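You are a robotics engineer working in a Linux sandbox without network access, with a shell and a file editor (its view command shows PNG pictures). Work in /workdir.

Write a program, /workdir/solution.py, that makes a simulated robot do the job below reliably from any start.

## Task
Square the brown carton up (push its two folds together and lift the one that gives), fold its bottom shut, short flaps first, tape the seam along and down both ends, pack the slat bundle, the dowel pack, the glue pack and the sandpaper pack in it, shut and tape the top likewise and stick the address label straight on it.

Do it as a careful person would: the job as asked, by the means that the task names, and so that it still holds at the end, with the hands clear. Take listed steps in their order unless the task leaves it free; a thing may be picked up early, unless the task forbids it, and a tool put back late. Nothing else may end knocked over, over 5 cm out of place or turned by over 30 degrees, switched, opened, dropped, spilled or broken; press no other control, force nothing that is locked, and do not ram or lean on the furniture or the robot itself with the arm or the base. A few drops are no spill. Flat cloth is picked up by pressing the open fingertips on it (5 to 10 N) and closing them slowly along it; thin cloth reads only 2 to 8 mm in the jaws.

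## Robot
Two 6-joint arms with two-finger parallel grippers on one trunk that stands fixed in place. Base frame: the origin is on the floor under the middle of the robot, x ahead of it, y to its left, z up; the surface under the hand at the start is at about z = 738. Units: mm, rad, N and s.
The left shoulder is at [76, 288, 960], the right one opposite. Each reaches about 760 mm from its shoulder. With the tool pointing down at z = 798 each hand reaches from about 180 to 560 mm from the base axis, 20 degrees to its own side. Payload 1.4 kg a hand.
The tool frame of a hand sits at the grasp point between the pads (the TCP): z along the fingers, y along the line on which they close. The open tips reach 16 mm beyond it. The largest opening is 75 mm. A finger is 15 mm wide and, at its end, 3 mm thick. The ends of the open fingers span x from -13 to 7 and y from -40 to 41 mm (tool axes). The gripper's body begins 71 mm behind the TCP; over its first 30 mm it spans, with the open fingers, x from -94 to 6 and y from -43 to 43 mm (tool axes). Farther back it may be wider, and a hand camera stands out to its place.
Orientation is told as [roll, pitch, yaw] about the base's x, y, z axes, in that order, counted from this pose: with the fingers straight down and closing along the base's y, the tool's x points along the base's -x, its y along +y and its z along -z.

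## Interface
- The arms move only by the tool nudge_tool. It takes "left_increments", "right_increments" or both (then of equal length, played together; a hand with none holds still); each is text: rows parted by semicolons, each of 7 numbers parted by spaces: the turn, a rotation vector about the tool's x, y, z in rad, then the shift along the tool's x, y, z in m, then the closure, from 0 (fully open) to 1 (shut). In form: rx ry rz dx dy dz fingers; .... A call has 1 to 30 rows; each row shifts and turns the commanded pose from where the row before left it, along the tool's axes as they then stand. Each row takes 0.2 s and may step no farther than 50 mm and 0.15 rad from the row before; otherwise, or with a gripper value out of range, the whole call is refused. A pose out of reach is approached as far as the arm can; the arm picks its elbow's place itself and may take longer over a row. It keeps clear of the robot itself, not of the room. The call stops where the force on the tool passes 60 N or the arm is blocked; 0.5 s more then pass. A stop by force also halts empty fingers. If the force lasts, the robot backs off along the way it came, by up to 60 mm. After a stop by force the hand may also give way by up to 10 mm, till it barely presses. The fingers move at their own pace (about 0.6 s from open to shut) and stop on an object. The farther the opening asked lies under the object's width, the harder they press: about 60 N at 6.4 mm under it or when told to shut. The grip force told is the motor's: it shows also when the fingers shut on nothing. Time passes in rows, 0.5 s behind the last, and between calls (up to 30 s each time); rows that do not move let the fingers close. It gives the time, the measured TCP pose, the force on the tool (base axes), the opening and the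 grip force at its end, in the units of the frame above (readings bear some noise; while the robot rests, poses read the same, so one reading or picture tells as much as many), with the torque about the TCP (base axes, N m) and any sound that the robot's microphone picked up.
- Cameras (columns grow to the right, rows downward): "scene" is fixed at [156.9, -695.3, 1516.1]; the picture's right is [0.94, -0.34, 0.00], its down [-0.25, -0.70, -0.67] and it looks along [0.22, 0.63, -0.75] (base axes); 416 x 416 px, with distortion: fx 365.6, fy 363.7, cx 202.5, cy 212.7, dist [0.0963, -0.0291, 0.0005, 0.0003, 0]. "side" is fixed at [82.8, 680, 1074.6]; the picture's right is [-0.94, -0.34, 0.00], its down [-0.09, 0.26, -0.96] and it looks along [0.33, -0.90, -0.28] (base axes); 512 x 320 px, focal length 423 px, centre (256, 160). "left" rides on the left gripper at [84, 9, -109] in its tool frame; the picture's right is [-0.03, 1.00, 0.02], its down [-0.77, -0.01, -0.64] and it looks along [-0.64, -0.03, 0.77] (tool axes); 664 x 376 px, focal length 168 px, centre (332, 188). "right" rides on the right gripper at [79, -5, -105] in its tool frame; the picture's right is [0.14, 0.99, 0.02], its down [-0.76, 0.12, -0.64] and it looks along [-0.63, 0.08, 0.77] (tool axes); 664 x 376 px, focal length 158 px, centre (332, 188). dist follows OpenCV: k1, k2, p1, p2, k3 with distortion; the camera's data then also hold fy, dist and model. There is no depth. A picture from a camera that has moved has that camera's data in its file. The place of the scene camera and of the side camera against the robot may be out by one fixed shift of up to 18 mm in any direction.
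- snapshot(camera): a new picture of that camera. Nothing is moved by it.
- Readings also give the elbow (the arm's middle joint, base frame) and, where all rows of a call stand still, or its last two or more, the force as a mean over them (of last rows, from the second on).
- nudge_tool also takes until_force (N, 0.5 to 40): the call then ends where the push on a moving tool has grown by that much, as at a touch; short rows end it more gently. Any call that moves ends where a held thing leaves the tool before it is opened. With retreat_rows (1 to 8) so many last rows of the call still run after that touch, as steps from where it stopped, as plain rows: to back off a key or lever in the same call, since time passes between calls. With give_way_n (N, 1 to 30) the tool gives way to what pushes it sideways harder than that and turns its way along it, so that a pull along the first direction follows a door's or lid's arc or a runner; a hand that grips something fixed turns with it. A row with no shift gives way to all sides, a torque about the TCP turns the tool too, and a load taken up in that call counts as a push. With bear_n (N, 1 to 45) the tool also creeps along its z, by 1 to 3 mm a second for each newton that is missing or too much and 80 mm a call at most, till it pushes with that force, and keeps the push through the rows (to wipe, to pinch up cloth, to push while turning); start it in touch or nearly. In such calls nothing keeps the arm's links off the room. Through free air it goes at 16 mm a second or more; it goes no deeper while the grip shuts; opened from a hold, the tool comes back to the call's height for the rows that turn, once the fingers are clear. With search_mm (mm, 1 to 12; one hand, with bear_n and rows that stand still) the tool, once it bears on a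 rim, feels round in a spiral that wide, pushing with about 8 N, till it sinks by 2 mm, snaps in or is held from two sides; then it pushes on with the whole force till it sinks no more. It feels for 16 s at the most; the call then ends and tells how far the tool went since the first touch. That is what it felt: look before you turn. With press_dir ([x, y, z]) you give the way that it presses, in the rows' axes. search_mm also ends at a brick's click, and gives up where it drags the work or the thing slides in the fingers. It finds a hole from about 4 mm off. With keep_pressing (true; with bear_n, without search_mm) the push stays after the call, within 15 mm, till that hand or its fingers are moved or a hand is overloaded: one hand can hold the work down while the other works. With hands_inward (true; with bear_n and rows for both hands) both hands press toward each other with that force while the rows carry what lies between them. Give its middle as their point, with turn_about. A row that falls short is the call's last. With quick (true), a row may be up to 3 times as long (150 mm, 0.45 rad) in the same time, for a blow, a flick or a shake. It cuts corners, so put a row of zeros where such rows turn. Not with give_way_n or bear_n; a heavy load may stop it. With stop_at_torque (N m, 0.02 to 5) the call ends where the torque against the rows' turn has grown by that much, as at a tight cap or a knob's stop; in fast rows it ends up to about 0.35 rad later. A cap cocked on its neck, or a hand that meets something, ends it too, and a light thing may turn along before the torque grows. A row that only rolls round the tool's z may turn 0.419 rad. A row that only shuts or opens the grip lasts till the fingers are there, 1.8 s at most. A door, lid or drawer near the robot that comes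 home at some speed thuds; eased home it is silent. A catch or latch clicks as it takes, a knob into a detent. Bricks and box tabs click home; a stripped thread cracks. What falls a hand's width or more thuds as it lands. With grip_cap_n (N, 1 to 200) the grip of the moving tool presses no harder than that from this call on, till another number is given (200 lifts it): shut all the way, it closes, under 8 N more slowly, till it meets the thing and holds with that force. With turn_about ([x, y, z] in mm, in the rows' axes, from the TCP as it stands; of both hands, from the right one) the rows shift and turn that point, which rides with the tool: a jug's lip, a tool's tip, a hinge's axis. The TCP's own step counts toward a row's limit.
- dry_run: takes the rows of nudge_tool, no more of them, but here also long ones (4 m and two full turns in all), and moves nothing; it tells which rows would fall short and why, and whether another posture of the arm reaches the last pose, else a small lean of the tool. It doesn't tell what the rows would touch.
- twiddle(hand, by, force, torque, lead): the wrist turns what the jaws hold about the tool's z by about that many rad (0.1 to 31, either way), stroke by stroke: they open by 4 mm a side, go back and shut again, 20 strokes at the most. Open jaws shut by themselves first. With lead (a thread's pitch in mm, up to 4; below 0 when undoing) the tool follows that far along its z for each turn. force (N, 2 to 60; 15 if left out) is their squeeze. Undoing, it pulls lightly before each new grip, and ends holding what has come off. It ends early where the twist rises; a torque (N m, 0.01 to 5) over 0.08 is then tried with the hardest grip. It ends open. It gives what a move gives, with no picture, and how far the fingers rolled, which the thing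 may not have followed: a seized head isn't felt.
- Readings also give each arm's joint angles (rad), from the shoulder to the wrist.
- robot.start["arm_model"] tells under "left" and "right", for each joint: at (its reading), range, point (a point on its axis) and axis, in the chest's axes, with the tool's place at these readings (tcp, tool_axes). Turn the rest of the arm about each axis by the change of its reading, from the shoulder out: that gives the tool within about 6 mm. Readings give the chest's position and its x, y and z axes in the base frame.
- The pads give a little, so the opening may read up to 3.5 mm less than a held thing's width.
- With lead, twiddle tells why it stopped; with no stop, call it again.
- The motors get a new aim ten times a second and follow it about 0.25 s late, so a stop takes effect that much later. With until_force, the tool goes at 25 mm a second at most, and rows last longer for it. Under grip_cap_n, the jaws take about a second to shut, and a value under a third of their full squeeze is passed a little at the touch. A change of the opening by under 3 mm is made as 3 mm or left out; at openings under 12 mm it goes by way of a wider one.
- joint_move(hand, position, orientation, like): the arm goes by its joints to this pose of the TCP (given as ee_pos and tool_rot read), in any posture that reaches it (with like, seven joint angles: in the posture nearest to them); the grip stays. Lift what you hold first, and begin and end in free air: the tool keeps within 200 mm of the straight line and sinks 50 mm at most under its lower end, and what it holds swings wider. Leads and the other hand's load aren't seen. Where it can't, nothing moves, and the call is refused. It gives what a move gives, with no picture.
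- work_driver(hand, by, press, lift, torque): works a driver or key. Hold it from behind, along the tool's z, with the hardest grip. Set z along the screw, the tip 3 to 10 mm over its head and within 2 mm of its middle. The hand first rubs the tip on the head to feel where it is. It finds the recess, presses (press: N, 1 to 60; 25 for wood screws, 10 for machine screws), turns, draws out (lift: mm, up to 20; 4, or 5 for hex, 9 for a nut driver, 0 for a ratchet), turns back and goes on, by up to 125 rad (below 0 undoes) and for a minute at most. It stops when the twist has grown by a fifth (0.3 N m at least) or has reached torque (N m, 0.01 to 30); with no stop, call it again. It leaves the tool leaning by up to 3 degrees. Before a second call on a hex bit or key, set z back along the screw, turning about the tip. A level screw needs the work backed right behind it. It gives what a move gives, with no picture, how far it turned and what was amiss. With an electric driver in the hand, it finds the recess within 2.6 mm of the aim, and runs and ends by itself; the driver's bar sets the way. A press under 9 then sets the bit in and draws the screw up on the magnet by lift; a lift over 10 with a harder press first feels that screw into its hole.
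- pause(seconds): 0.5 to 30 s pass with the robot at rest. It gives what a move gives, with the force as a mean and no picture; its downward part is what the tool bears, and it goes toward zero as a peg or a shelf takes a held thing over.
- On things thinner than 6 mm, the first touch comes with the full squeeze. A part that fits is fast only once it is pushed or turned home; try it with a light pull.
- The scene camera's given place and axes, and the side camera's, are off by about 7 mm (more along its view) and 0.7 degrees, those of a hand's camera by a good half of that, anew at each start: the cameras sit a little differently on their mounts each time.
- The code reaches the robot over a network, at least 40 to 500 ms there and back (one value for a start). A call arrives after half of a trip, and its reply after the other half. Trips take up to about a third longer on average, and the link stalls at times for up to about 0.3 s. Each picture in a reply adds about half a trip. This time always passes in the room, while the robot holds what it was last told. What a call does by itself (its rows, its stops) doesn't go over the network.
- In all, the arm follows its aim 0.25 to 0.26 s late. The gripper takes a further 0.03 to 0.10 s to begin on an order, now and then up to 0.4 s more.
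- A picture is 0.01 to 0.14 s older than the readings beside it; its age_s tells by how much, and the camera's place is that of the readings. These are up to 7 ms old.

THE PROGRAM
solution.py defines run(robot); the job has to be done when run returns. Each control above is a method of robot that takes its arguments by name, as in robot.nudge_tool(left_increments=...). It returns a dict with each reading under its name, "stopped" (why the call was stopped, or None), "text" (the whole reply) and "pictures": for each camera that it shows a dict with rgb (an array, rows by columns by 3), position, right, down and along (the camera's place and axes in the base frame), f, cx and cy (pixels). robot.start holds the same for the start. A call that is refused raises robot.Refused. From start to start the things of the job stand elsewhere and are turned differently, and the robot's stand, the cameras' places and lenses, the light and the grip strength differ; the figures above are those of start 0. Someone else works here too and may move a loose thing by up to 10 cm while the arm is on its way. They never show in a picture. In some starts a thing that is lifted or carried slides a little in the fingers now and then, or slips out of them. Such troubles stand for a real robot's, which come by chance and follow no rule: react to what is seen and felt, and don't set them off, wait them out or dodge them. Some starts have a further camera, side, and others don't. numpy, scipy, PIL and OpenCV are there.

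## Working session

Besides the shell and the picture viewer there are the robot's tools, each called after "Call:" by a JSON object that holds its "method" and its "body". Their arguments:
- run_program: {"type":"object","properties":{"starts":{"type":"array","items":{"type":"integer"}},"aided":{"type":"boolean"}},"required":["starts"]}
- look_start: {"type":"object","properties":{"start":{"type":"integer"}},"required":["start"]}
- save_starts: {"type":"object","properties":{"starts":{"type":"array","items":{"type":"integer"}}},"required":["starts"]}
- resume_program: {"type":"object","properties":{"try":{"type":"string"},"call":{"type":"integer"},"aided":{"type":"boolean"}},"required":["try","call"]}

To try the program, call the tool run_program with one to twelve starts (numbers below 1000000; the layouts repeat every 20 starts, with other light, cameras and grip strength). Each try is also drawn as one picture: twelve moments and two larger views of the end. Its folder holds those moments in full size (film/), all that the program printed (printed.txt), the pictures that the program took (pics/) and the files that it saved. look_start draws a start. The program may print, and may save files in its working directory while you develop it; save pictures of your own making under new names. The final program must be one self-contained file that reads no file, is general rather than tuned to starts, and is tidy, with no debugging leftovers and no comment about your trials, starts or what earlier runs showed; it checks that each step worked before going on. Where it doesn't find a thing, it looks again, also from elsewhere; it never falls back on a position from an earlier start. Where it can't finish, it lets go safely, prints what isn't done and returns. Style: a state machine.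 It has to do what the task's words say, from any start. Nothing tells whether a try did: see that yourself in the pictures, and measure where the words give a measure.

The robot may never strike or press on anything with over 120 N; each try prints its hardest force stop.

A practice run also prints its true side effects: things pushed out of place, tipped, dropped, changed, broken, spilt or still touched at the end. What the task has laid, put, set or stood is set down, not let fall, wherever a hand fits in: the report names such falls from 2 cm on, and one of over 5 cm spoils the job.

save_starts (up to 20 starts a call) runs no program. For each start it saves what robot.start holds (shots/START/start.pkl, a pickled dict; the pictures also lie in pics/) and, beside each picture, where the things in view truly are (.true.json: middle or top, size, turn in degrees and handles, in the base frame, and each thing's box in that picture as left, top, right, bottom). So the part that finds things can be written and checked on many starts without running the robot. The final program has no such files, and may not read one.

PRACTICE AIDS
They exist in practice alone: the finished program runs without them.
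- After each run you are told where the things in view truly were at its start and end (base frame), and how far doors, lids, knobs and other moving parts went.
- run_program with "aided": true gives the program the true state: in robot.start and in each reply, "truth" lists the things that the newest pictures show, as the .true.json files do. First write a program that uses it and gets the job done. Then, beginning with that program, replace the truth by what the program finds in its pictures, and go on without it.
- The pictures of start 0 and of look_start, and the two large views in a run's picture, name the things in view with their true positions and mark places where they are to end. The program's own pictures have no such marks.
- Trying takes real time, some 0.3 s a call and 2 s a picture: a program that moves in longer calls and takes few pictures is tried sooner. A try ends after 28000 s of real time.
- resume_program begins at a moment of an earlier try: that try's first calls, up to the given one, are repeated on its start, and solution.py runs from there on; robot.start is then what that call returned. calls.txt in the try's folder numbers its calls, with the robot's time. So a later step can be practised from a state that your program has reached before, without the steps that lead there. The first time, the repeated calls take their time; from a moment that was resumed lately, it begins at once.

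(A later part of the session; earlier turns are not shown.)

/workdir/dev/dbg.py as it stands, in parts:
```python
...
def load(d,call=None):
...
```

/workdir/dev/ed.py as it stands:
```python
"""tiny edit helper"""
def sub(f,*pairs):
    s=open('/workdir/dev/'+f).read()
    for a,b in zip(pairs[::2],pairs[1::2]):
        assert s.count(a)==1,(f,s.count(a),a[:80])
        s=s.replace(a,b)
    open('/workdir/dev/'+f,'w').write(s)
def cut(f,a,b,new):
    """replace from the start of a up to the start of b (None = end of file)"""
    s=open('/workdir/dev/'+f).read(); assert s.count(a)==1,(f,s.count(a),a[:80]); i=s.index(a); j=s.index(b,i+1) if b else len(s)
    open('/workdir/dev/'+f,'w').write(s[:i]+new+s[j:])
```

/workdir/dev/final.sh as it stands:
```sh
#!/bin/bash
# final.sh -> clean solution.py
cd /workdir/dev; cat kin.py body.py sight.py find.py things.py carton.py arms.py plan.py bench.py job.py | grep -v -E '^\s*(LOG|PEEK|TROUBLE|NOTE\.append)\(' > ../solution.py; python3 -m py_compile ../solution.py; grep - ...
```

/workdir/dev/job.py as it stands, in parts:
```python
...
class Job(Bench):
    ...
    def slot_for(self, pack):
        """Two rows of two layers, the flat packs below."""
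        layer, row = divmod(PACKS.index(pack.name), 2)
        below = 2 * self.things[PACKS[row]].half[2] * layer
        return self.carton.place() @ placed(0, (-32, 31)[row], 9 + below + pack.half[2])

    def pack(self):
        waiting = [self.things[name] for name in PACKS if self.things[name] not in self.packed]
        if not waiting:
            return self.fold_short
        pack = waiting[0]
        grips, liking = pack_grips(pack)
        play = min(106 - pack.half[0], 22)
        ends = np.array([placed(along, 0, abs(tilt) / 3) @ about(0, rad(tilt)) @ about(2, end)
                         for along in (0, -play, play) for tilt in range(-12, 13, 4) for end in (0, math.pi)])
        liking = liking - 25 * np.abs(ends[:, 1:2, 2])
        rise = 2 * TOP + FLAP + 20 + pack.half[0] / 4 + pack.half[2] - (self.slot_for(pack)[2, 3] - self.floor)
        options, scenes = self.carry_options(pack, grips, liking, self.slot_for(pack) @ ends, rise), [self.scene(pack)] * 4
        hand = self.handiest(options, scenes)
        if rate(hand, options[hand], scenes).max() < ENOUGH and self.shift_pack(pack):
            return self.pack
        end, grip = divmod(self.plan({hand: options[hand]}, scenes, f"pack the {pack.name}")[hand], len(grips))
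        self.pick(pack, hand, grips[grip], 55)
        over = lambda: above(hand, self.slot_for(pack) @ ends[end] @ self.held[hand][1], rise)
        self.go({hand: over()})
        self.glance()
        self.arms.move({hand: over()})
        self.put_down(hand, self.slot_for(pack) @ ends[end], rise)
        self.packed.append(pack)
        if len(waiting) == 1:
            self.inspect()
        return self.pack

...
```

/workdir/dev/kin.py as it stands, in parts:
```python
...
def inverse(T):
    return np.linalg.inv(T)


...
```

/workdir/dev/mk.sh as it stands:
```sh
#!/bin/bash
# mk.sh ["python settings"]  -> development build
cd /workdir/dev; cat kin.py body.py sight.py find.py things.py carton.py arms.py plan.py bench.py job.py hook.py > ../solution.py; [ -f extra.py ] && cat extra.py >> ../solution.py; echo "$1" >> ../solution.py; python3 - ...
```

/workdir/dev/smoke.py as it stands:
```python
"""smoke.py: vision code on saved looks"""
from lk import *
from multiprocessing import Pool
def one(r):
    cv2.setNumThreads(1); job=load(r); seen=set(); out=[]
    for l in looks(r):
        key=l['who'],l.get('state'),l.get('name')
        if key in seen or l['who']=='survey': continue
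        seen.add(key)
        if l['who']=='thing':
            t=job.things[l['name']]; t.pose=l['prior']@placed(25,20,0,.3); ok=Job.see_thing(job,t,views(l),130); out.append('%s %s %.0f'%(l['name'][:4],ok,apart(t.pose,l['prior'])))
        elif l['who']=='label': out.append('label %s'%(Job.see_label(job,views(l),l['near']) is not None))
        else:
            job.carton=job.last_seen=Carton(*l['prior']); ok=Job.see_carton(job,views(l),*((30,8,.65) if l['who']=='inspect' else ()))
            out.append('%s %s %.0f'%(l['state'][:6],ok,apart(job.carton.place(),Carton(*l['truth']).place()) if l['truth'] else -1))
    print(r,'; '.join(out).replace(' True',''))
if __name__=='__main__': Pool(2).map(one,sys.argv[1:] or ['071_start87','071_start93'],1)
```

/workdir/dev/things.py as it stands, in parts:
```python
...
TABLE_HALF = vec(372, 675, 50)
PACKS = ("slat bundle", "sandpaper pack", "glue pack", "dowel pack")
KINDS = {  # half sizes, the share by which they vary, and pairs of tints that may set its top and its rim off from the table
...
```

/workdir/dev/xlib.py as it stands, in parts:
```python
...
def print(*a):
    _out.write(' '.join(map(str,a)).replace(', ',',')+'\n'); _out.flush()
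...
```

```bash
cd /workdir/dev && cat > vl.py <<'E'
import glob,json,numpy as np,cv2
P=np.array((621,-380,866.)); c=[]
for p in glob.glob('/workdir/runs/103_start274/pics/*.json'):
    j=json.load(open(p)); d=P-j['position']; n=np.linalg.norm(d); a=d@j['along']
    if a/n>.75 and d@j['down']/a<0.0: c.append((n,p))
c.sort(); print(c[:4])
ims=[cv2.resize(cv2.imread(p[:-4]+'png'),None,fx=1.6,fy=1.6,interpolation=cv2.INTER_CUBIC)[:430] for n,p in c[:2]]
cv2.imwrite('/workdir/pics/leaf103.png',np.vstack(ims))
E
python3 vl.py
```

```text
[(np.float64(256.80227802727916), '/workdir/runs/103_start274/pics/015_right.json'), (np.float64(465.19105752368034), '/workdir/runs/103_start274/pics/008_right.json'), (np.float64(556.6150375259367), '/workdir/runs/103_start274/pics/672_left.json'), (np.float64(565.7702183749159), '/workdir/runs/103_start274/pics/733_left.json')]
```

View /workdir/pics/leaf103.png

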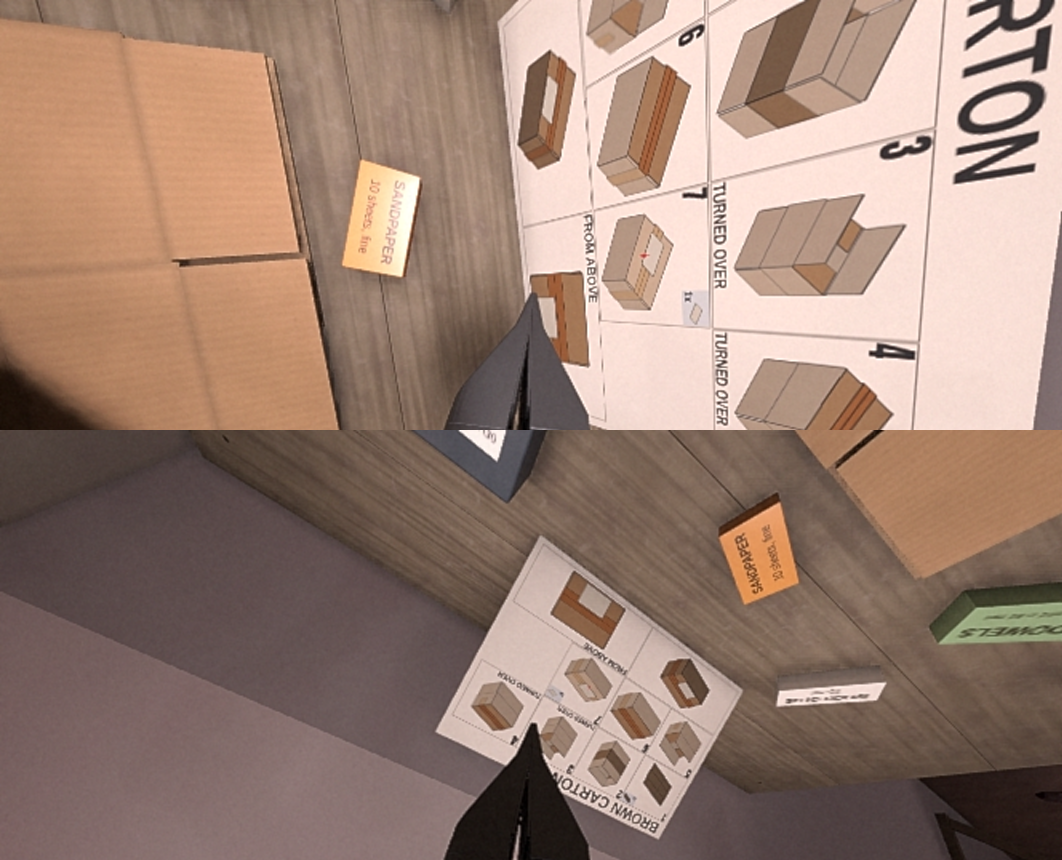

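```bash
cd /workdir && sed -n 2389,2396p solution.py; sed -n '/^class Options/,/^def [a-z_]*options/p' solution.py | head -75; sed -n '/    def plan(self/,/^    def [a-z]/p;/    def put_down(self/,/^    def part_with/p;/    def carry_options(self/,/^    def [a-z]/p' solution.py | head -75; sed -n 1711,1735p solution.py; sed -n 1810,1830p solution.py; cat dev/fk.sh
```

```text
        return self.tip_over

    def slot_for(self, pack):
        """Two rows of two layers, the flat packs below."""
        layer, row = divmod(PACKS.index(pack.name), 2)
        below = 2 * self.things[PACKS[row]].half[2] * layer
        return self.carton.place() @ placed(0, (-32, 31)[row], 9 + below + pack.half[2])

class Options(NamedTuple):
    """Ways for one hand to go through the stages of a move."""
    poses: np.ndarray                   # (ways, stages, 4, 4)
    opening: float = 0.0                # or one for each stage
    carried: np.ndarray = NO_BALLS
    touching: int = 2                   # so many of a finger's balls, from its tip on, may touch table and carton
    liking: np.ndarray = 0.0


def tips_at(points, turns, tip=TIP):
    """Tool poses that put the fingertips at each of the points, with each of the turns."""
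    return frame(np.asarray(points, float) - (turns @ tip[..., None]).swapaxes(-1, -2), turns[..., None, :, :])


def rate(hand, options, scenes):
    """How much room each way leaves; scenes holds the boxes that stand about at each stage. Ways close by the robot come last."""
    q, margin = joints_for(hand, options.poses)
    score, own_gap = np.minimum(100 * margin.min(1), AMPLE), np.full(len(q), 100.0)
    tips = [len(options.carried) + first + k for first in (0, len(FINGER_BALLS)) for k in range(options.touching)]
    for stage, (boxes, opening) in enumerate(zip(scenes, np.broadcast_to(options.opening, len(scenes)))):
        alive = np.flatnonzero(score > 0)
        if len(alive):
            balls = arm_balls(hand, q[alive, stage], opening, options.carried)
            gap = np.minimum(gap_to_boxes(np.delete(balls, tips, 1), boxes, 10.0),
                             gap_to_boxes(balls, [box for box in boxes if isinstance(box, Solid)], 10.0))
            own_gap[alive] = np.minimum(own_gap[alive], gap_to_self(hand, balls))
            score[alive] = np.min([score[alive], own_gap[alive] / 2 + 6, 2 * gap + ENOUGH], 0)
    score += (score >= ENOUGH) * (3 * np.minimum(margin.min(1), 0.6) + options.liking - np.min(options.liking))
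    return np.where(own_gap > 17, score, np.minimum(score, ENOUGH + (score - ENOUGH) / 40))


def sweep(hand, options, ways):
    """The arm's balls in these ways: (stages, ways, balls, 4)."""
    return np.array([arm_balls(hand, q, np.max(options.opening), options.carried)
                     for q in joints_for(hand, options.poses[ways])[0].swapaxes(0, 1)])


def choose(options, scenes):
    """The best way for each of one or two hands that work at once, and the rating of that choice."""
    scores = {h: rate(h, o, scenes) for h, o in options.items()}
    best = min(s.max() for s in scores.values()), {h: s.argmax() for h, s in scores.items()}
    if len(options) == 1 or best[0] < ENOUGH:
        return best
    rng, found = np.random.default_rng(0), []
    ways = {h: np.argsort(-s - 12 * rng.random(len(s)) * (s >= ENOUGH))[:min(150, (s >= ENOUGH).sum())] for h, s in scores.items()}
    balls = {h: sweep(h, options[h], ways[h]) for h in HANDS}
    for attempt in range(4):
        now = {h: rng.integers(len(ways[h])) if attempt else scores[h][ways[h]].argmax() for h in HANDS}
        for h in (HANDS * 2)[attempt % 2:][:3]:
            other = OTHER[h]
            gap = np.min([gap_between(a, b[now[other], None]) for a, b in zip(balls[h], balls[other])], 0) - 10
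            own, others = scores[h][ways[h]], scores[other][ways[other][now[other]]]
            least = np.minimum(gap, np.minimum(own, others))
            merit = np.minimum(least, AMPLE) + 0.05 * np.minimum(gap, 50) + 0.2 * (own + others)
            now[h] = merit.argmax()
        found.append((merit.max(), least[now[h]], {h: ways[h][now[h]] for h in HANDS}))
    return max(found, key=lambda f: f[0])[1:]


def viewpoints(target, distances, count=4000):
    """Tool poses from which the hand's camera sees a target past the fingers."""
    rng = np.random.default_rng(0)
    spread = lambda low, high: np.radians(rng.uniform(low, high, count))
    return (frame(target) @ about(2, spread(0, 360)) @ about(1, spread(115, 160)) @ placed(0, 0, -rng.uniform(*distances, count))
            @ about(2, spread(0, 360)) @ about(0, spread(-24, -14)) @ about(1, spread(-28, 28)) @ inverse(CAMERA))


# ---------------------------------------------------------------- what is known of the bench, and skills for working at it
HOME = vec(-0.3, 0.0, 1.5, 1.2, 1.7, -0.2)
ASIDE = vec(-0.9, 0.0, 1.6, 1.2, 2.2, -0.2)
SURVEY = [HOME, (0.1, 0.5, 1.9, 1.3, 0.9, 1.1), (-0.5, 0.2, 2.2, 0.3, 1.1, 1.9), (0.1, 0.2, 2.3, -0.2, 1.3, 1.9),
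          (0.5, 0.5, 1.4, 1.4, 2.1, 1.1), (-0.7, -0.1, 1.7, 1.3, 1.8, -0.4), (0.3, 0.6, 1.7, 1.1, 2.5, -1.6),
          (0.0, 0.2, 2.3, 1.0, 2.4, -1.8), (0.7, 0.1, 2.2, 1.4, 1.6, -1.8)]
HEADINGS = {"tape gun": range(-90, 91, 10), "flat carton": range(-132, -47, 6), "label": range(-40, 41, 10),
            "leaflet": range(-21, 22, 3)}
    def plan(self, options, scenes, purpose):
        """The way for each hand that works. A hand that doesn't is taken out of the other's way."""
        options = {h: o._replace(liking=o.liking - 25 * self.has_failed(h, o.poses)) for h, o in options.items()}
        score, ways = choose(options, scenes)
        if score < ENOUGH:
            raise Trouble(f"there is no room to {purpose}")
        for hand, way in ways.items():
            if OTHER[hand] not in ways:
                q = np.vstack([self.arms.joints(hand), joints_for(hand, options[hand].poses[way])[0]])
                self.make_way(OTHER[hand], arm_balls(hand, np.linspace(q[:-1], q[1:], 3).reshape(-1, 6), 40).reshape(1, -1, 4),
                              scenes[len(scenes) // 2] + scenes[-1])
        return ways

    def has_failed(self, hand, ways):
    def carry_options(self, thing, grips, liking, goals, rise):
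        """For each hand, every grip with every goal: over the thing, at it, over the goal and at that."""
        last = (goals[:, None] @ grips).reshape(-1, 4, 4)
        first, liking = np.tile(thing.pose @ grips, (len(goals), 1, 1)), np.broadcast_to(liking, (len(goals), len(grips))).ravel()
        return {h: Options(np.stack([above(h, first, 55), first, above(h, last, rise), last], 1), self.jaws_for(thing) - 8, liking=liking)
                for h in HANDS}

    @staticmethod
    def width_of(thing):
    def put_down(self, hand, goal, rise=55):
        """Lowers the held thing, which hangs over its goal, and lets go of it."""
        arms, (thing, grip) = self.arms, self.held[hand]
        if self.holds(hand):
            arms.move({hand: [above(hand, goal @ grip, up) for up in (min(rise, 115), 10, -3)]}, step=15, rows=3)
        if not self.holds(hand):
            raise Trouble(f"the {thing.name} has slipped out")
        if thing.name in PACKS:
            arms.settle(hand)
        else:
            arms.weight[hand] = 0.0, TIP
            arms.move({hand: shifted(goal @ grip, -3 * EZ)}, rows=3)
        arms.grip(hand, min(arms.width(hand) + (14 if thing.name in PACKS else 30), WIDEST))
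        self.forget_load(hand)
        thing.pose = goal
        if thing.name in PACKS:
            self.part_with(thing, hand, goal @ grip)
        arms.move({hand: [above(hand, goal @ grip, up) for up in (np.clip(rise, 55, 115), max(rise, 55))]}, step=20)

    def part_with(self, pack, hand, T):

    def choose_places(self):
        grid = lambda xs, ys, yaws: placed(*np.transpose(list(itertools.product(xs, ys, [self.floor], np.radians(yaws)))))
        packs, gun = [self.things[name] for name in PACKS], self.things["tape gun"]
        fixed = self.around(*packs)
        borne = lambda places, x, y: np.all([self.on_table((places @ (a, b, 0, 1))[:, :3]) for a in (-x, x) for b in (-y, y)], 0)

        def clear(places, x, y):
            rim = np.array([(a, b, 20, 1) for a in np.linspace(-x, x, 9) for b in np.linspace(-y, y, 5)])
            return np.min([gap_to_box((places @ rim.T).swapaxes(1, 2), *box).min(1) for box in fixed[1:]], 0)

        places = grid(range(320, 441, 20), range(-60, 141, 20), range(-100, -79, 5))
        score = np.min([rate(h, Options(poses), [fixed] * 3) for h, poses in squaring_poses(places).items()]
                       + [clear(places, 205, 136), 100 * borne(places, 240, 45)], 0)
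        score -= [apart(T, placed(380, 0, self.floor, -SQUARE)) / 30 + apart(T, self.carton.place()) / 100 for T in places]
        self.places["flat"] = places[score.argmax()]
        places = grid(range(340, 441, 10), range(-80, 101, 10), range(-80, -54, 5))
        shut = Carton(0, 0, self.floor, 0, other_flaps=SQUARE)
        taping = [rate("right", gun_options(shut.moved(places @ placed(along, aside, 0, aside / 150))), [self.around(*packs, gun)] * 5)
                  for along in (-15, 15) for aside in (-15, 15)]
        score = np.minimum(clear(places, 124, 89) / 3, AMPLE) + np.min(taping, 0).clip(max=12) + 100 * borne(places, 110, 75)
        self.places["work"] = places[np.argmax(score - [apart(T, placed(380, -10, self.floor, rad(-65))) / 8 for T in places])]
        self.places["facing"] = placed(*self.places["work"][:3, 3], rad(-88))
        return self.clear_space


    def clear_space(self):
        """Takes the packs out of the carton's way, and brings in those that would be hard to reach past it."""
        zones = self.work_zones()
        packs = [self.things[name] for name in PACKS]
        laid_out = abs(self.carton.shear) < rad(75) or apart(self.carton.place(), self.places["flat"]) < 28
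        in_the_way = [pack for pack in packs if self.visits[pack.name] < 10 and not self.is_free(pack, pack.pose, zones, -30)]
        far_off = [pack for pack in packs if laid_out and self.visits[pack.name] < 3 and not self.is_handy(pack, pack.pose[None])]
        if any(self.shift_pack(pack) for pack in in_the_way + far_off):
            return self.clear_space
        return self.square if laid_out else self.lay_out

    def lay_out(self):
        self.slide_carton(self.places["flat"])
        return self.clear_space

    # ------------------------------------------------------------ squaring and standing up
    def square(self):
        if abs(self.carton.shear) < rad(25):
            return self.stand_up
        if self.carton.shear > rad(62):
#!/bin/bash
cd /workdir/dev; python3 fake.py $* | grep -v 'lim 0 DONE'; cat /tmp/fake/*/out.txt | grep ' plan ' | sed -E 's/.*plan //; s/ [lr] az.*//' | awk '{v=$NF; $NF=""; n[$0]++; if(!($0 in m)||v<m[$0])m[$0]=v} END{for(k in n)printf "%s%d/%d; ", k,n[k],m[k]}'
```

```bash
cd /workdir/dev && cp job.py job_103.bak && cp things.py things_103.bak && grep -n "^ENOUGH\|^AMPLE\|ENOUGH, AMPLE" *.py | grep -v clean | head -3; python3 - <<'E'
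from ed import *
sub('things.py','PACKS = ("slat bundle", "sandpaper pack", "glue pack", "dowel pack")','PACKS = ("slat bundle", "dowel pack", "glue pack", "sandpaper pack")')
sub('job.py','"""Two rows of two layers, the flat packs below."""','"""The packs lie in two rows of two layers."""')
sub('job.py','''    def pack(self):
''','''    def pack(self):
        """Lays the next pack in the carton, with its middle well over what it rests on."""
''')
sub('job.py','''        liking = liking - 25 * np.abs(ends[:, 1:2, 2])
''','''        liking = liking - 25 * np.abs(ends[:, 1:2, 2])
        if len(self.packed) >= 2:
            below = self.packed[-2]
            offset = np.abs(inverse(below.pose) @ self.slot_for(pack) @ ends)[:, :1, 3]
            liking = liking - np.clip(offset + 20 - below.half[0], 0, 20)
''')
E
diff job.py job_103.bak; ls extra.py 2>/dev/null; echo BEFORE; cat /tmp/fake/*/out.txt | grep 'plan pack the' | sed -E 's/.*plan //; s/ [lr] az.*//' | awk '{v=$NF; $NF=""; a[$0]=a[$0]" "v} END{for(k in a)print k,a[k]}' | cut -c1-200; ./mk.sh "TROUBLES=30"; python3 smoke.py | tail -5; timeout 540 ./fk.sh
```

```text
plan.py:7:AMPLE, ENOUGH = 25.0, 8.0               # ratings: hundredths of a rad from the joints' limits, or mm of room
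812c812
<         """The packs lie in two rows of two layers."""
---
>         """Two rows of two layers, the flat packs below."""
818d817
<         """Lays the next pack in the carton, with its middle well over what it rests on."""
828,831d826
<         if len(self.packed) >= 2:
<             below = self.packed[-2]
<             offset = np.abs(inverse(below.pose) @ self.slot_for(pack) @ ends)[:, :1, 3]
<             liking = liking - np.clip(offset + 20 - below.half[0], 0, 20)
BEFORE
pack the slat bundle   45 47 47 47 47 47 47 47 47 47 47 47 47 47 47 47 47 40 47 47 47 47 43 47 47 47 43 47 47 47 47 47 47 47 47 47 47 47 47 44 47 47 47 47 47 45 47 47 47 47 43 47 49 47 47 47 47 47 47 
pack the glue pack   48 47 47 49 47 47 47 32 47 46 48 47 46 47 47 47 47 48 47 46 47 49 46 48 47 47 47 47 47 46 49 47 35 47 47 47 41 47 47 47 48 47 47 47 47 49 47 39 47 49 47 47 49 46 47 47 46 47 47 49
pack the dowel pack   47 42 47 47 38 47 47 47 47 47 47 47 47 47 46 47 47 47 47 47 47 47 38 36 47 47 46 47 47 20 47 47 46 47 44 47 41 47 47 47 47 47 47 47 34 35 47 36 47 47 35 36 33 46 47 47 39 47 47 4
pack the sandpaper pack   33 46 46 46 45 46 45 46 46 35 46 36 35 46 35 45 45 37 35 45 36 46 46 45 45 45 45 45 45 35 45 37 45 46 45 46 45 36 45 35 46 46 46 33 45 37 36 45 36 46 46 45 46 46 46 45 46 46 
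071_start93 slat 93; recove 3; sand 4; glue 85; dowe 2; lay_ou 2; lay_ou 2; square 3; square 3; stand_ 6; stand_ False 200
   label (12 -6 y-5) q0.70 None
071_start87 slat 3; sand 4; glue 5; dowe 5; lay_ou 7; lay_ou 5; square 1; square 3; stand_ 2; stand_ 4; fold_s 3; fold_s 3; fold_l 3; fold_l 1; tape 3; tape 6; check_ 4; turn_r 2; turn_r 3; tip_ov 2; tip_ov 2; pack 3; pack 2; labe 3; lay_la 2; label; check_ 2
7 == withdraw call 712 t 0 cpu 47 lim 3 DONE
crease a flap 160/14; push it along 229/13; fold the flaps 180/10; pin the label 20/25; pack the slat bundle 99/32; tape the seam 80/17; take the label 20/20; move the slat bundle 100/30; pack the glue pack 99/32; press the label down 20/36; move the glue pack 94/31; turn the carton over 20/32; move the carton 196/14; move the dowel pack 95/17; move the sandpaper pack 85/35; pack the sandpaper pack 99/35; pack the dowel pack 98/20; move the tape gun 30/8; 
```

```bash
cd /workdir/dev && ./final.sh && cp ../solution.py clean_104.py && python3 tidy.py | grep -v "^import\|no doc"; diff clean_103.py clean_104.py; ls -d ../runs/*_start2[89][0-9] 2>/dev/null
```

```text
2628 ../solution.py
unused def run 2624
unused local match_marks 391 ['skip']
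173
633c633
< PACKS = ("slat bundle", "sandpaper pack", "glue pack", "dowel pack")
---
> PACKS = ("slat bundle", "dowel pack", "glue pack", "sandpaper pack")
2392c2392
<         """Two rows of two layers, the flat packs below."""
---
>         """The packs lie in two rows of two layers."""
2397a2398
>         """Lays the next pack in the carton, with its middle well over what it rests on."""
2406a2408,2411
>         if len(self.packed) >= 2:
>             below = self.packed[-2]
>             offset = np.abs(inverse(below.pose) @ self.slot_for(pack) @ ends)[:, :1, 3]
>             liking = liking - np.clip(offset + 20 - below.half[0], 0, 20)
```

Call:
{"method": "run_program", "body": {"starts": [280,282,283,284,286,287,289,291,294,296,298,299]}}

```text
start 280: the program ran to its end; ended at 3238 s after 1469 calls; force stops 1, the hardest at 60 N; side effects: none; picture: runs/104_start280/film.png
truly, at the start (base frame, mm): brown carton middle [326.0, -129.0, 740.0], turned -94.0 degrees; slat bundle middle [342.0, 55.0, 750.0], turned -11.0 degrees; brown carton inside top [281.0, -125.0, 827.0], turned -94.0 degrees; dowel pack middle [316.0, 240.0, 754.0], turned -93.0 degrees; glue pack middle [571.0, -87.0, 755.0], turned 47.0 degrees; sandpaper pack middle [569.0, 123.0, 750.0], turned 93.0 degrees; address label middle [509.0, -488.0, 814.0], turned -94.0 degrees; brown carton front bottom flap middle [232.0, -122.0, 740.0], turned to 0.0 degrees (shut 90.0, open 0.0); brown carton left wall middle [328.0, -94.0, 747.0], turned to 2.0 degrees (shut 90.0, open 0.0); brown carton left bottom flap middle [239.0, -87.0, 747.0], turned to 0.0 degrees (shut 90.0, open 0.0); brown carton back wall middle [313.0, -298.0, 750.0], turned to 178.0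 degrees (shut 90.0, open 0.0); brown carton back bottom flap middle [219.0, -291.0, 750.0], turned to 0.0 degrees (shut 90.0, open 0.0); brown carton front top flap middle [419.0, -136.0, 740.0], turned to 0.0 degrees (shut 90.0, open 0.0); brown carton right wall middle [310.0, -333.0, 743.0], turned to 2.0 degrees (shut 90.0, open 0.0); brown carton left top flap middle [418.0, -100.0, 747.0], turned to 0.0 degrees (shut 90.0, open 0.0); brown carton right bottom flap middle [221.0, -326.0, 743.0], turned to -0.0 degrees (shut 90.0, open 0.0)
truly, at the end (base frame, mm): brown carton middle [454.0, 36.0, 791.0], turned -66.0 degrees; slat bundle middle [406.0, 14.0, 757.0], turned 113.0 degrees; brown carton inside top [375.0, 1.0, 746.0], turned -66.0 degrees; dowel pack middle [334.0, 9.0, 761.0], turned 113.0 degrees; glue pack middle [420.0, -8.0, 786.0], turned -66.0 degrees; sandpaper pack middle [335.0, 3.0, 788.0], turned -67.0 degrees; address label middle [336.0, -15.0, 844.0], turned 24.0 degrees; red tape gun middle [303.0, -566.0, 767.0], turned -32.0 degrees; label feeder middle [535.0, -490.0, 776.0], turned -94.0 degrees; brown carton left wall middle [325.0, 112.0, 791.0], turned to 89.9 degrees (shut 90.0, open 0.0); brown carton left top flap middle [343.0, 72.0, 838.0], turned to 89.8 degrees (shut 90.0, open 0.0); brown carton right wall middle [424.0, -111.0, 791.0], turned to 89.9 degrees (shut 90.0, open 0.0); brown carton right top flap middle [407.0, -71.0, 838.0], turned to 89.8 degrees (shut 90.0, open 0.0)
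truly, parts that move: brown carton front bottom flap turns from 90 (shut) to 0 (open) degrees: 0 at the start, -2 to 90.3 on the way, 90 at the end; brown carton left wall turns from 90 (shut) to 0 (open) degrees: 2 at the start, 2 to 135 on the way, 89.9 at the end; brown carton left bottom flap turns from 90 (shut) to 0 (open) degrees: 0 at the start, -1.4 to 153.9 on the way, 89.7 at the end; brown carton back wall turns from 90 (shut) to 0 (open) degrees: 178 at the start, 45 to 178 on the way, 90.1 at the end; brown carton back bottom flap turns from 90 (shut) to 0 (open) degrees: 0 at the start, -21.5 to 90.4 on the way, 90 at the end; brown carton front top flap turns from 90 (shut) to 0 (open) degrees: 0 at the start, -1.4 to 90.3 on the way, 90 at the end; brown carton right wall turns from 90 (shut) to 0 (open) degrees: 2 at the start, 2 to 135 on the way, 89.9 at the end; brown carton left top flap turns from 90 (shut) to 0 (open) degrees: 0 at the start, 0 to 111.2 on the way, 89.8 at the end
clear space: the move ended early: stopped in row 4 (left hand): the held thing left the tool; the commanded pose is now the measured one
tape: the move ended early: stopped in row 4 (right hand): the held thing left the tool; the commanded pose is now the measured one
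tape: the move ended early: stopped in row 1 (right hand): the force on the tool passed its limit at 60 N (the readings are from after the stop); the commanded pose is now the measured one
pack: the glue pack has moved

start 282: the program ran to its end; ended at 1903 s after 1002 calls; force stops 0; side effects: none; picture: runs/104_start282/film.png
truly, at the start (base frame, mm): brown carton middle [310.0, -5.0, 750.0], turned -101.0 degrees; slat bundle middle [300.0, 189.0, 760.0], turned 173.0 degrees; brown carton inside top [267.0, 4.0, 837.0], turned -101.0 degrees; dowel pack middle [563.0, 44.0, 764.0], turned 70.0 degrees; glue pack middle [467.0, 284.0, 765.0], turned -17.0 degrees; sandpaper pack middle [375.0, 353.0, 760.0], turned -146.0 degrees; address label middle [450.0, -384.0, 824.0], turned -101.0 degrees; brown carton left wall middle [317.0, 29.0, 757.0], turned to 2.0 degrees (shut 90.0, open 0.0); brown carton front bottom flap middle [218.0, 13.0, 750.0], turned to 0.0 degrees (shut 90.0, open 0.0); brown carton back wall middle [278.0, -172.0, 760.0], turned to 178.0 degrees (shut 90.0, open 0.0); brown carton left bottom flap middle [229.0, 47.0, 757.0], turned to 0.0 degrees (shut 90.0, open 0.0); brown carton back bottom flap middle [185.0, -154.0, 760.0], turned to 0.0 degrees (shut 90.0, open 0.0); brown carton front top flap middle [402.0, -23.0, 750.0], turned to 0.0 degrees (shut 90.0, open 0.0); brown carton left top flap middle [405.0, 12.0, 757.0], turned to 0.0 degrees (shut 90.0, open 0.0); brown carton back top flap middle [370.0, -190.0, 760.0], turned to 0.0 degrees (shut 90.0, open 0.0); red tape gun middle [244.0, -445.0, 777.0], turned 3.0 degrees
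truly, at the end (base frame, mm): brown carton middle [447.0, 49.0, 801.0], turned -62.0 degrees; slat bundle middle [399.0, 25.0, 767.0], turned -62.0 degrees; brown carton inside top [371.0, 8.0, 756.0], turned -62.0 degrees; dowel pack middle [331.0, 10.0, 770.0], turned 119.0 degrees; glue pack middle [390.0, 43.0, 796.0], turned -62.0 degrees; sandpaper pack middle [332.0, 11.0, 798.0], turned 119.0 degrees; address label middle [409.0, 28.0, 853.0], turned 29.0 degrees; label feeder middle [476.0, -389.0, 786.0], turned -101.0 degrees; red tape gun middle [246.0, -453.0, 777.0], turned 8.0 degrees; brown carton left wall middle [314.0, 113.0, 801.0], turned to 88.4 degrees (shut 90.0, open 0.0); brown carton left top flap middle [336.0, 76.0, 848.0], turned to 89.8 degrees (shut 90.0, open 0.0); brown carton right wall middle [429.0, -101.0, 801.0], turned to 88.4 degrees (shut 90.0, open 0.0); brown carton right top flap middle [408.0, -64.0, 848.0], turned to 89.8 degrees (shut 90.0, open 0.0); brown carton front top flap middle [409.0, 29.0, 851.0], turned to 90.1 degrees (shut 90.0, open 0.0)
truly, parts that move: brown carton left wall turns from 90 (shut) to 0 (open) degrees: 2 at the start, 2 to 135 on the way, 88.4 at the end; brown carton front bottom flap turns from 90 (shut) to 0 (open) degrees: 0 at the start, -6.4 to 90.3 on the way, 90 at the end; brown carton back wall turns from 90 (shut) to 0 (open) degrees: 178 at the start, 45 to 178 on the way, 91.6 at the end; brown carton left bottom flap turns from 90 (shut) to 0 (open) degrees: 0 at the start, 0 to 153.5 on the way, 89.7 at the end; brown carton back bottom flap turns from 90 (shut) to 0 (open) degrees: 0 at the start, -22.1 to 90.4 on the way, 90 at the end; brown carton front top flap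 turns from 90 (shut) to 0 (open) degrees: 0 at the start, -1.1 to 90.3 on the way, 90.1 at the end; brown carton left top flap turns from 90 (shut) to 0 (open) degrees: 0 at the start, 0 to 100.1 on the way, 89.8 at the end; brown carton back top flap turns from 90 (shut) to 0 (open) degrees: 0 at the start, -20.6 to 90.3 on the way, 89.9 at the end

start 283: the program ran to its end; ended at 2232 s after 975 calls; force stops 0; side effects: none; picture: runs/104_start283/film.png
truly, at the start (base frame, mm): brown carton middle [406.0, 112.0, 752.0], turned -59.0 degrees; slat bundle middle [263.0, 341.0, 761.0], turned 94.0 degrees; brown carton inside top [368.0, 88.0, 838.0], turned -59.0 degrees; dowel pack middle [347.0, 347.0, 765.0], turned 50.0 degrees; glue pack middle [472.0, 388.0, 766.0], turned 159.0 degrees; sandpaper pack middle [640.0, 223.0, 761.0], turned -51.0 degrees; address label middle [659.0, -269.0, 825.0], turned -102.0 degrees; brown carton front bottom flap middle [326.0, 63.0, 752.0], turned to 0.0 degrees (shut 90.0, open 0.0); brown carton left bottom flap middle [311.0, 95.0, 758.0], turned to 0.0 degrees (shut 90.0, open 0.0); brown carton back bottom flap middle [415.0, -82.0, 761.0], turned to 0.0 degrees (shut 90.0, open 0.0); brown carton left wall middle [388.0, 142.0, 758.0], turned to 2.0 degrees (shut 90.0, open 0.0); brown carton left top flap middle [465.0, 188.0, 758.0], turned to 0.0 degrees (shut 90.0, open 0.0); brown carton back wall middle [495.0, -33.0, 761.0], turned to 178.0 degrees (shut 90.0, open 0.0); brown carton front top flap middle [487.0, 160.0, 752.0], turned to 0.0 degrees (shut 90.0, open 0.0); brown carton back top flap middle [575.0, 15.0, 761.0], turned to 0.0 degrees (shut 90.0, open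 0.0); red tape gun middle [421.0, -314.0, 779.0], turned -31.0 degrees
truly, at the end (base frame, mm): brown carton middle [467.0, 29.0, 802.0], turned -65.0 degrees; slat bundle middle [422.0, 10.0, 769.0], turned 113.0 degrees; brown carton inside top [388.0, -7.0, 758.0], turned -65.0 degrees; dowel pack middle [356.0, -4.0, 771.0], turned 114.0 degrees; glue pack middle [417.0, 32.0, 797.0], turned 112.0 degrees; sandpaper pack middle [359.0, -4.0, 799.0], turned 113.0 degrees; address label middle [353.0, -21.0, 855.0], turned 24.0 degrees; red tape gun middle [420.0, -316.0, 779.0], turned -37.0 degrees; brown carton right top flap middle [421.0, -82.0, 849.0], turned to 89.9 degrees (shut 90.0, open 0.0); brown carton right wall middle [440.0, -121.0, 802.0], turned to 87.7 degrees (shut 90.0, open 0.0); brown carton left wall middle [338.0, 100.0, 802.0], turned to 87.7 degrees (shut 90.0, open 0.0); brown carton left top flap middle [357.0, 62.0, 849.0], turned to 89.9 degrees (shut 90.0, open 0.0); brown carton back top flap middle [351.0, -31.0, 853.0], turned to 90.1 degrees (shut 90.0, open 0.0)
truly, parts that move: brown carton front bottom flap turns from 90 (shut) to 0 (open) degrees: 0 at the start, -2.1 to 90.3 on the way, 90 at the end; brown carton left bottom flap turns from 90 (shut) to 0 (open) degrees: 0 at the start, -0.9 to 151 on the way, 89.7 at the end; brown carton back bottom flap turns from 90 (shut) to 0 (open) degrees: 0 at the start, -20.1 to 90.4 on the way, 90 at the end; brown carton left wall turns from 90 (shut) to 0 (open) degrees: 2 at the start, 2 to 135 on the way, 87.7 at the end; brown carton left top flap turns from 90 (shut) to 0 (open) degrees: 0 at the start, 0 to 110.6 on the way, 89.9 at the end; brown carton back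 wall turns from 90 (shut) to 0 (open) degrees: 178 at the start, 45 to 178 on the way, 92.3 at the end; brown carton front top flap turns from 90 (shut) to 0 (open) degrees: 0 at the start, -1.5 to 90.3 on the way, 90.1 at the end; brown carton back top flap turns from 90 (shut) to 0 (open) degrees: 0 at the start, -18.4 to 90.3 on the way, 90.1 at the end

start 284: the program ran to its end; ended at 1961 s after 933 calls; force stops 0; side effects: none; picture: runs/104_start284/film.png
truly, at the start (base frame, mm): brown carton middle [367.0, -70.0, 739.0], turned -79.0 degrees; slat bundle middle [436.0, 150.0, 749.0], turned -8.0 degrees; brown carton inside top [323.0, -79.0, 826.0], turned -79.0 degrees; dowel pack middle [448.0, 250.0, 754.0], turned 157.0 degrees; glue pack middle [655.0, 96.0, 756.0], turned -94.0 degrees; sandpaper pack middle [361.0, 300.0, 750.0], turned -104.0 degrees; address label middle [582.0, -407.0, 813.0], turned -95.0 degrees; brown carton back wall middle [400.0, -237.0, 749.0], turned to 178.0 degrees (shut 90.0, open 0.0); brown carton back bottom flap middle [308.0, -255.0, 749.0], turned to 0.0 degrees (shut 90.0, open 0.0); brown carton back top flap middle [492.0, -219.0, 749.0], turned to 0.0 degrees (shut 90.0, open 0.0); brown carton front bottom flap middle [275.0, -89.0, 739.0], turned to 0.0 degrees (shut 90.0, open 0.0); brown carton left wall middle [360.0, -36.0, 746.0], turned to 2.0 degrees (shut 90.0, open 0.0); brown carton left bottom flap middle [272.0, -53.0, 746.0], turned to 0.0 degrees (shut 90.0, open 0.0); brown carton front top flap middle [459.0, -52.0, 739.0], turned to 0.0 degrees (shut 90.0, open 0.0); brown carton left top flap middle [448.0, -18.0, 746.0], turned to 0.0 degrees (shut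 90.0, open 0.0); red tape gun middle [326.0, -524.0, 767.0], turned 47.0 degrees
truly, at the end (base frame, mm): brown carton middle [455.0, 28.0, 790.0], turned -69.0 degrees; slat bundle middle [407.0, 7.0, 757.0], turned 112.0 degrees; brown carton inside top [374.0, -3.0, 745.0], turned -69.0 degrees; dowel pack middle [337.0, 4.0, 761.0], turned -68.0 degrees; glue pack middle [400.0, 28.0, 786.0], turned -68.0 degrees; sandpaper pack middle [345.0, -14.0, 789.0], turned -68.0 degrees; address label middle [341.0, -14.0, 843.0], turned 22.0 degrees; red tape gun middle [332.0, -535.0, 767.0], turned 48.0 degrees; label feeder middle [608.0, -410.0, 775.0], turned -95.0 degrees; brown carton right wall middle [418.0, -117.0, 790.0], turned to 89.8 degrees (shut 90.0, open 0.0); brown carton right top flap middle [403.0, -76.0, 837.0], turned to 89.9 degrees (shut 90.0, open 0.0); brown carton left wall middle [330.0, 111.0, 790.0], turned to 89.8 degrees (shut 90.0, open 0.0); brown carton left top flap middle [346.0, 70.0, 837.0], turned to 89.9 degrees (shut 90.0, open 0.0)
truly, parts that move: brown carton back wall turns from 90 (shut) to 0 (open) degrees: 178 at the start, 45 to 178 on the way, 90.2 at the end; brown carton back bottom flap turns from 90 (shut) to 0 (open) degrees: 0 at the start, -22.2 to 90.3 on the way, 90 at the end; brown carton back top flap turns from 90 (shut) to 0 (open) degrees: 0 at the start, -21.3 to 90.3 on the way, 90.1 at the end; brown carton front bottom flap turns from 90 (shut) to 0 (open) degrees: 0 at the start, -1.6 to 90.4 on the way, 90 at the end; brown carton left wall turns from 90 (shut) to 0 (open) degrees: 2 at the start, 2 to 135 on the way, 89.8 at the end; brown carton left bottom flap turns from 90 (shut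) to 0 (open) degrees: 0 at the start, -0.8 to 153.4 on the way, 89.7 at the end; brown carton front top flap turns from 90 (shut) to 0 (open) degrees: 0 at the start, -1.8 to 90.3 on the way, 90.1 at the end; brown carton left top flap turns from 90 (shut) to 0 (open) degrees: 0 at the start, 0 to 100.5 on the way, 89.9 at the end

start 286: the program ran to its end; ended at 1988 s after 991 calls; force stops 0; side effects: none; picture: runs/104_start286/film.png
truly, at the start (base frame, mm): brown carton middle [379.0, 44.0, 732.0], turned -64.0 degrees; slat bundle middle [357.0, 212.0, 742.0], turned 23.0 degrees; brown carton inside top [339.0, 24.0, 819.0], turned -64.0 degrees; dowel pack middle [404.0, 449.0, 747.0], turned 153.0 degrees; glue pack middle [506.0, 299.0, 748.0], turned -84.0 degrees; sandpaper pack middle [604.0, 135.0, 743.0], turned 83.0 degrees; address label middle [661.0, -267.0, 805.0], turned -80.0 degrees; brown carton front bottom flap middle [295.0, 3.0, 732.0], turned to 0.0 degrees (shut 90.0, open 0.0); brown carton left bottom flap middle [283.0, 36.0, 739.0], turned to 0.0 degrees (shut 90.0, open 0.0); brown carton back bottom flap middle [368.0, -150.0, 742.0], turned to 0.0 degrees (shut 90.0, open 0.0); brown carton left wall middle [364.0, 75.0, 739.0], turned to 2.0 degrees (shut 90.0, open 0.0); brown carton back wall middle [453.0, -110.0, 742.0], turned to 178.0 degrees (shut 90.0, open 0.0); brown carton left top flap middle [445.0, 114.0, 739.0], turned to 0.0 degrees (shut 90.0, open 0.0); brown carton front top flap middle [464.0, 84.0, 732.0], turned to 0.0 degrees (shut 90.0, open 0.0); brown carton back top flap middle [537.0, -69.0, 742.0], turned to 0.0 degrees (shut 90.0, open 0.0); brown carton right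 top flap middle [549.0, -103.0, 735.0], turned to -0.0 degrees (shut 90.0, open 0.0)
truly, at the end (base frame, mm): brown carton middle [447.0, 42.0, 783.0], turned -61.0 degrees; slat bundle middle [399.0, 21.0, 749.0], turned 118.0 degrees; brown carton inside top [371.0, 1.0, 738.0], turned -61.0 degrees; dowel pack middle [327.0, 10.0, 753.0], turned -63.0 degrees; glue pack middle [388.0, 39.0, 779.0], turned 117.0 degrees; sandpaper pack middle [332.0, 1.0, 781.0], turned 117.0 degrees; address label middle [328.0, -12.0, 835.0], turned 28.0 degrees; red tape gun middle [414.0, -323.0, 759.0], turned 13.0 degrees; brown carton left top flap middle [332.0, 71.0, 830.0], turned to 89.9 degrees (shut 90.0, open 0.0); brown carton left wall middle [312.0, 109.0, 783.0], turned to 91.3 degrees (shut 90.0, open 0.0); brown carton right top flap middle [409.0, -66.0, 830.0], turned to 89.9 degrees (shut 90.0, open 0.0); brown carton right wall middle [428.0, -105.0, 783.0], turned to 91.3 degrees (shut 90.0, open 0.0)
truly, parts that move: brown carton front bottom flap turns from 90 (shut) to 0 (open) degrees: 0 at the start, -1.7 to 90.3 on the way, 90 at the end; brown carton left bottom flap turns from 90 (shut) to 0 (open) degrees: 0 at the start, 0 to 153.3 on the way, 89.7 at the end; brown carton back bottom flap turns from 90 (shut) to 0 (open) degrees: 0 at the start, -19.7 to 90.4 on the way, 90 at the end; brown carton left wall turns from 90 (shut) to 0 (open) degrees: 2 at the start, 2 to 135 on the way, 91.3 at the end; brown carton back wall turns from 90 (shut) to 0 (open) degrees: 178 at the start, 45 to 178 on the way, 88.7 at the end; brown carton left top flap turns from 90 (shut) to 0 (open) degrees: 0 at the start, -0.3 to 103.8 on the way,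 89.9 at the end; brown carton front top flap turns from 90 (shut) to 0 (open) degrees: 0 at the start, -2.4 to 90.3 on the way, 90.1 at the end; brown carton back top flap turns from 90 (shut) to 0 (open) degrees: 0 at the start, -20.8 to 90.3 on the way, 90.2 at the end

start 287: the program ran to its end; ended at 1898 s after 977 calls; force stops 0; side effects: none; picture: runs/104_start287/film.png
truly, at the start (base frame, mm): brown carton middle [343.0, -137.0, 735.0], turned -115.0 degrees; slat bundle middle [357.0, 106.0, 745.0], turned 26.0 degrees; brown carton inside top [302.0, -119.0, 822.0], turned -115.0 degrees; dowel pack middle [539.0, 117.0, 749.0], turned 43.0 degrees; glue pack middle [610.0, -22.0, 750.0], turned 19.0 degrees; sandpaper pack middle [443.0, 288.0, 745.0], turned -82.0 degrees; address label middle [522.0, -434.0, 809.0], turned -105.0 degrees; brown carton back wall middle [272.0, -292.0, 745.0], turned to 178.0 degrees (shut 90.0, open 0.0); brown carton left wall middle [357.0, -105.0, 742.0], turned to 2.0 degrees (shut 90.0, open 0.0); brown carton front top flap middle [428.0, -176.0, 735.0], turned to 0.0 degrees (shut 90.0, open 0.0); brown carton left top flap middle [439.0, -143.0, 742.0], turned to 0.0 degrees (shut 90.0, open 0.0); brown carton back top flap middle [357.0, -331.0, 745.0], turned to 0.0 degrees (shut 90.0, open 0.0); brown carton left bottom flap middle [276.0, -68.0, 742.0], turned to 0.0 degrees (shut 90.0, open 0.0); brown carton front bottom flap middle [257.0, -98.0, 735.0], turned to 0.0 degrees (shut 90.0, open 0.0); brown carton back bottom flap middle [187.0, -252.0, 745.0], turned to 0.0 degrees (shut 90.0, open 0.0); label feeder middle [547.0, -440.0, 771.0], turned -105.0 degrees
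truly, at the end (base frame, mm): brown carton middle [457.0, 33.0, 786.0], turned -67.0 degrees; slat bundle middle [413.0, 17.0, 752.0], turned 112.0 degrees; brown carton inside top [377.0, -1.0, 741.0], turned -67.0 degrees; dowel pack middle [341.0, 10.0, 755.0], turned 112.0 degrees; glue pack middle [415.0, 16.0, 781.0], turned 111.0 degrees; sandpaper pack middle [347.0, 7.0, 783.0], turned 110.0 degrees; address label middle [340.0, -13.0, 839.0], turned 23.0 degrees; label feeder middle [547.0, -440.0, 771.0], turned -105.0 degrees; red tape gun middle [405.0, -594.0, 762.0], turned -2.0 degrees; brown carton left wall middle [330.0, 111.0, 786.0], turned to 89.5 degrees (shut 90.0, open 0.0); brown carton left top flap middle [347.0, 72.0, 833.0], turned to 89.8 degrees (shut 90.0, open 0.0); brown carton right wall middle [424.0, -114.0, 786.0], turned to 89.5 degrees (shut 90.0, open 0.0); brown carton right top flap middle [407.0, -74.0, 833.0], turned to 89.8 degrees (shut 90.0, open 0.0)
truly, parts that move: brown carton back wall turns from 90 (shut) to 0 (open) degrees: 178 at the start, 45 to 178 on the way, 90.5 at the end; brown carton left wall turns from 90 (shut) to 0 (open) degrees: 2 at the start, 2 to 135 on the way, 89.5 at the end; brown carton front top flap turns from 90 (shut) to 0 (open) degrees: 0 at the start, -0.4 to 90.3 on the way, 90.1 at the end; brown carton left top flap turns from 90 (shut) to 0 (open) degrees: 0 at the start, 0 to 103.5 on the way, 89.8 at the end; brown carton back top flap turns from 90 (shut) to 0 (open) degrees: 0 at the start, -20 to 90.3 on the way, 89.5 at the end; brown carton left bottom flap turns from 90 (shut) to 0 (open) degrees: 0 at the start, 0 to 159.5 on the way, 89.7 at the end; brown carton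 front bottom flap turns from 90 (shut) to 0 (open) degrees: 0 at the start, -1.8 to 90.4 on the way, 90 at the end; brown carton back bottom flap turns from 90 (shut) to 0 (open) degrees: 0 at the start, -20.3 to 90.3 on the way, 90 at the end

start 289: the program ran to its end; ended at 1028 s after 516 calls; force stops 0; side effects: none; picture: runs/104_start289/film.png
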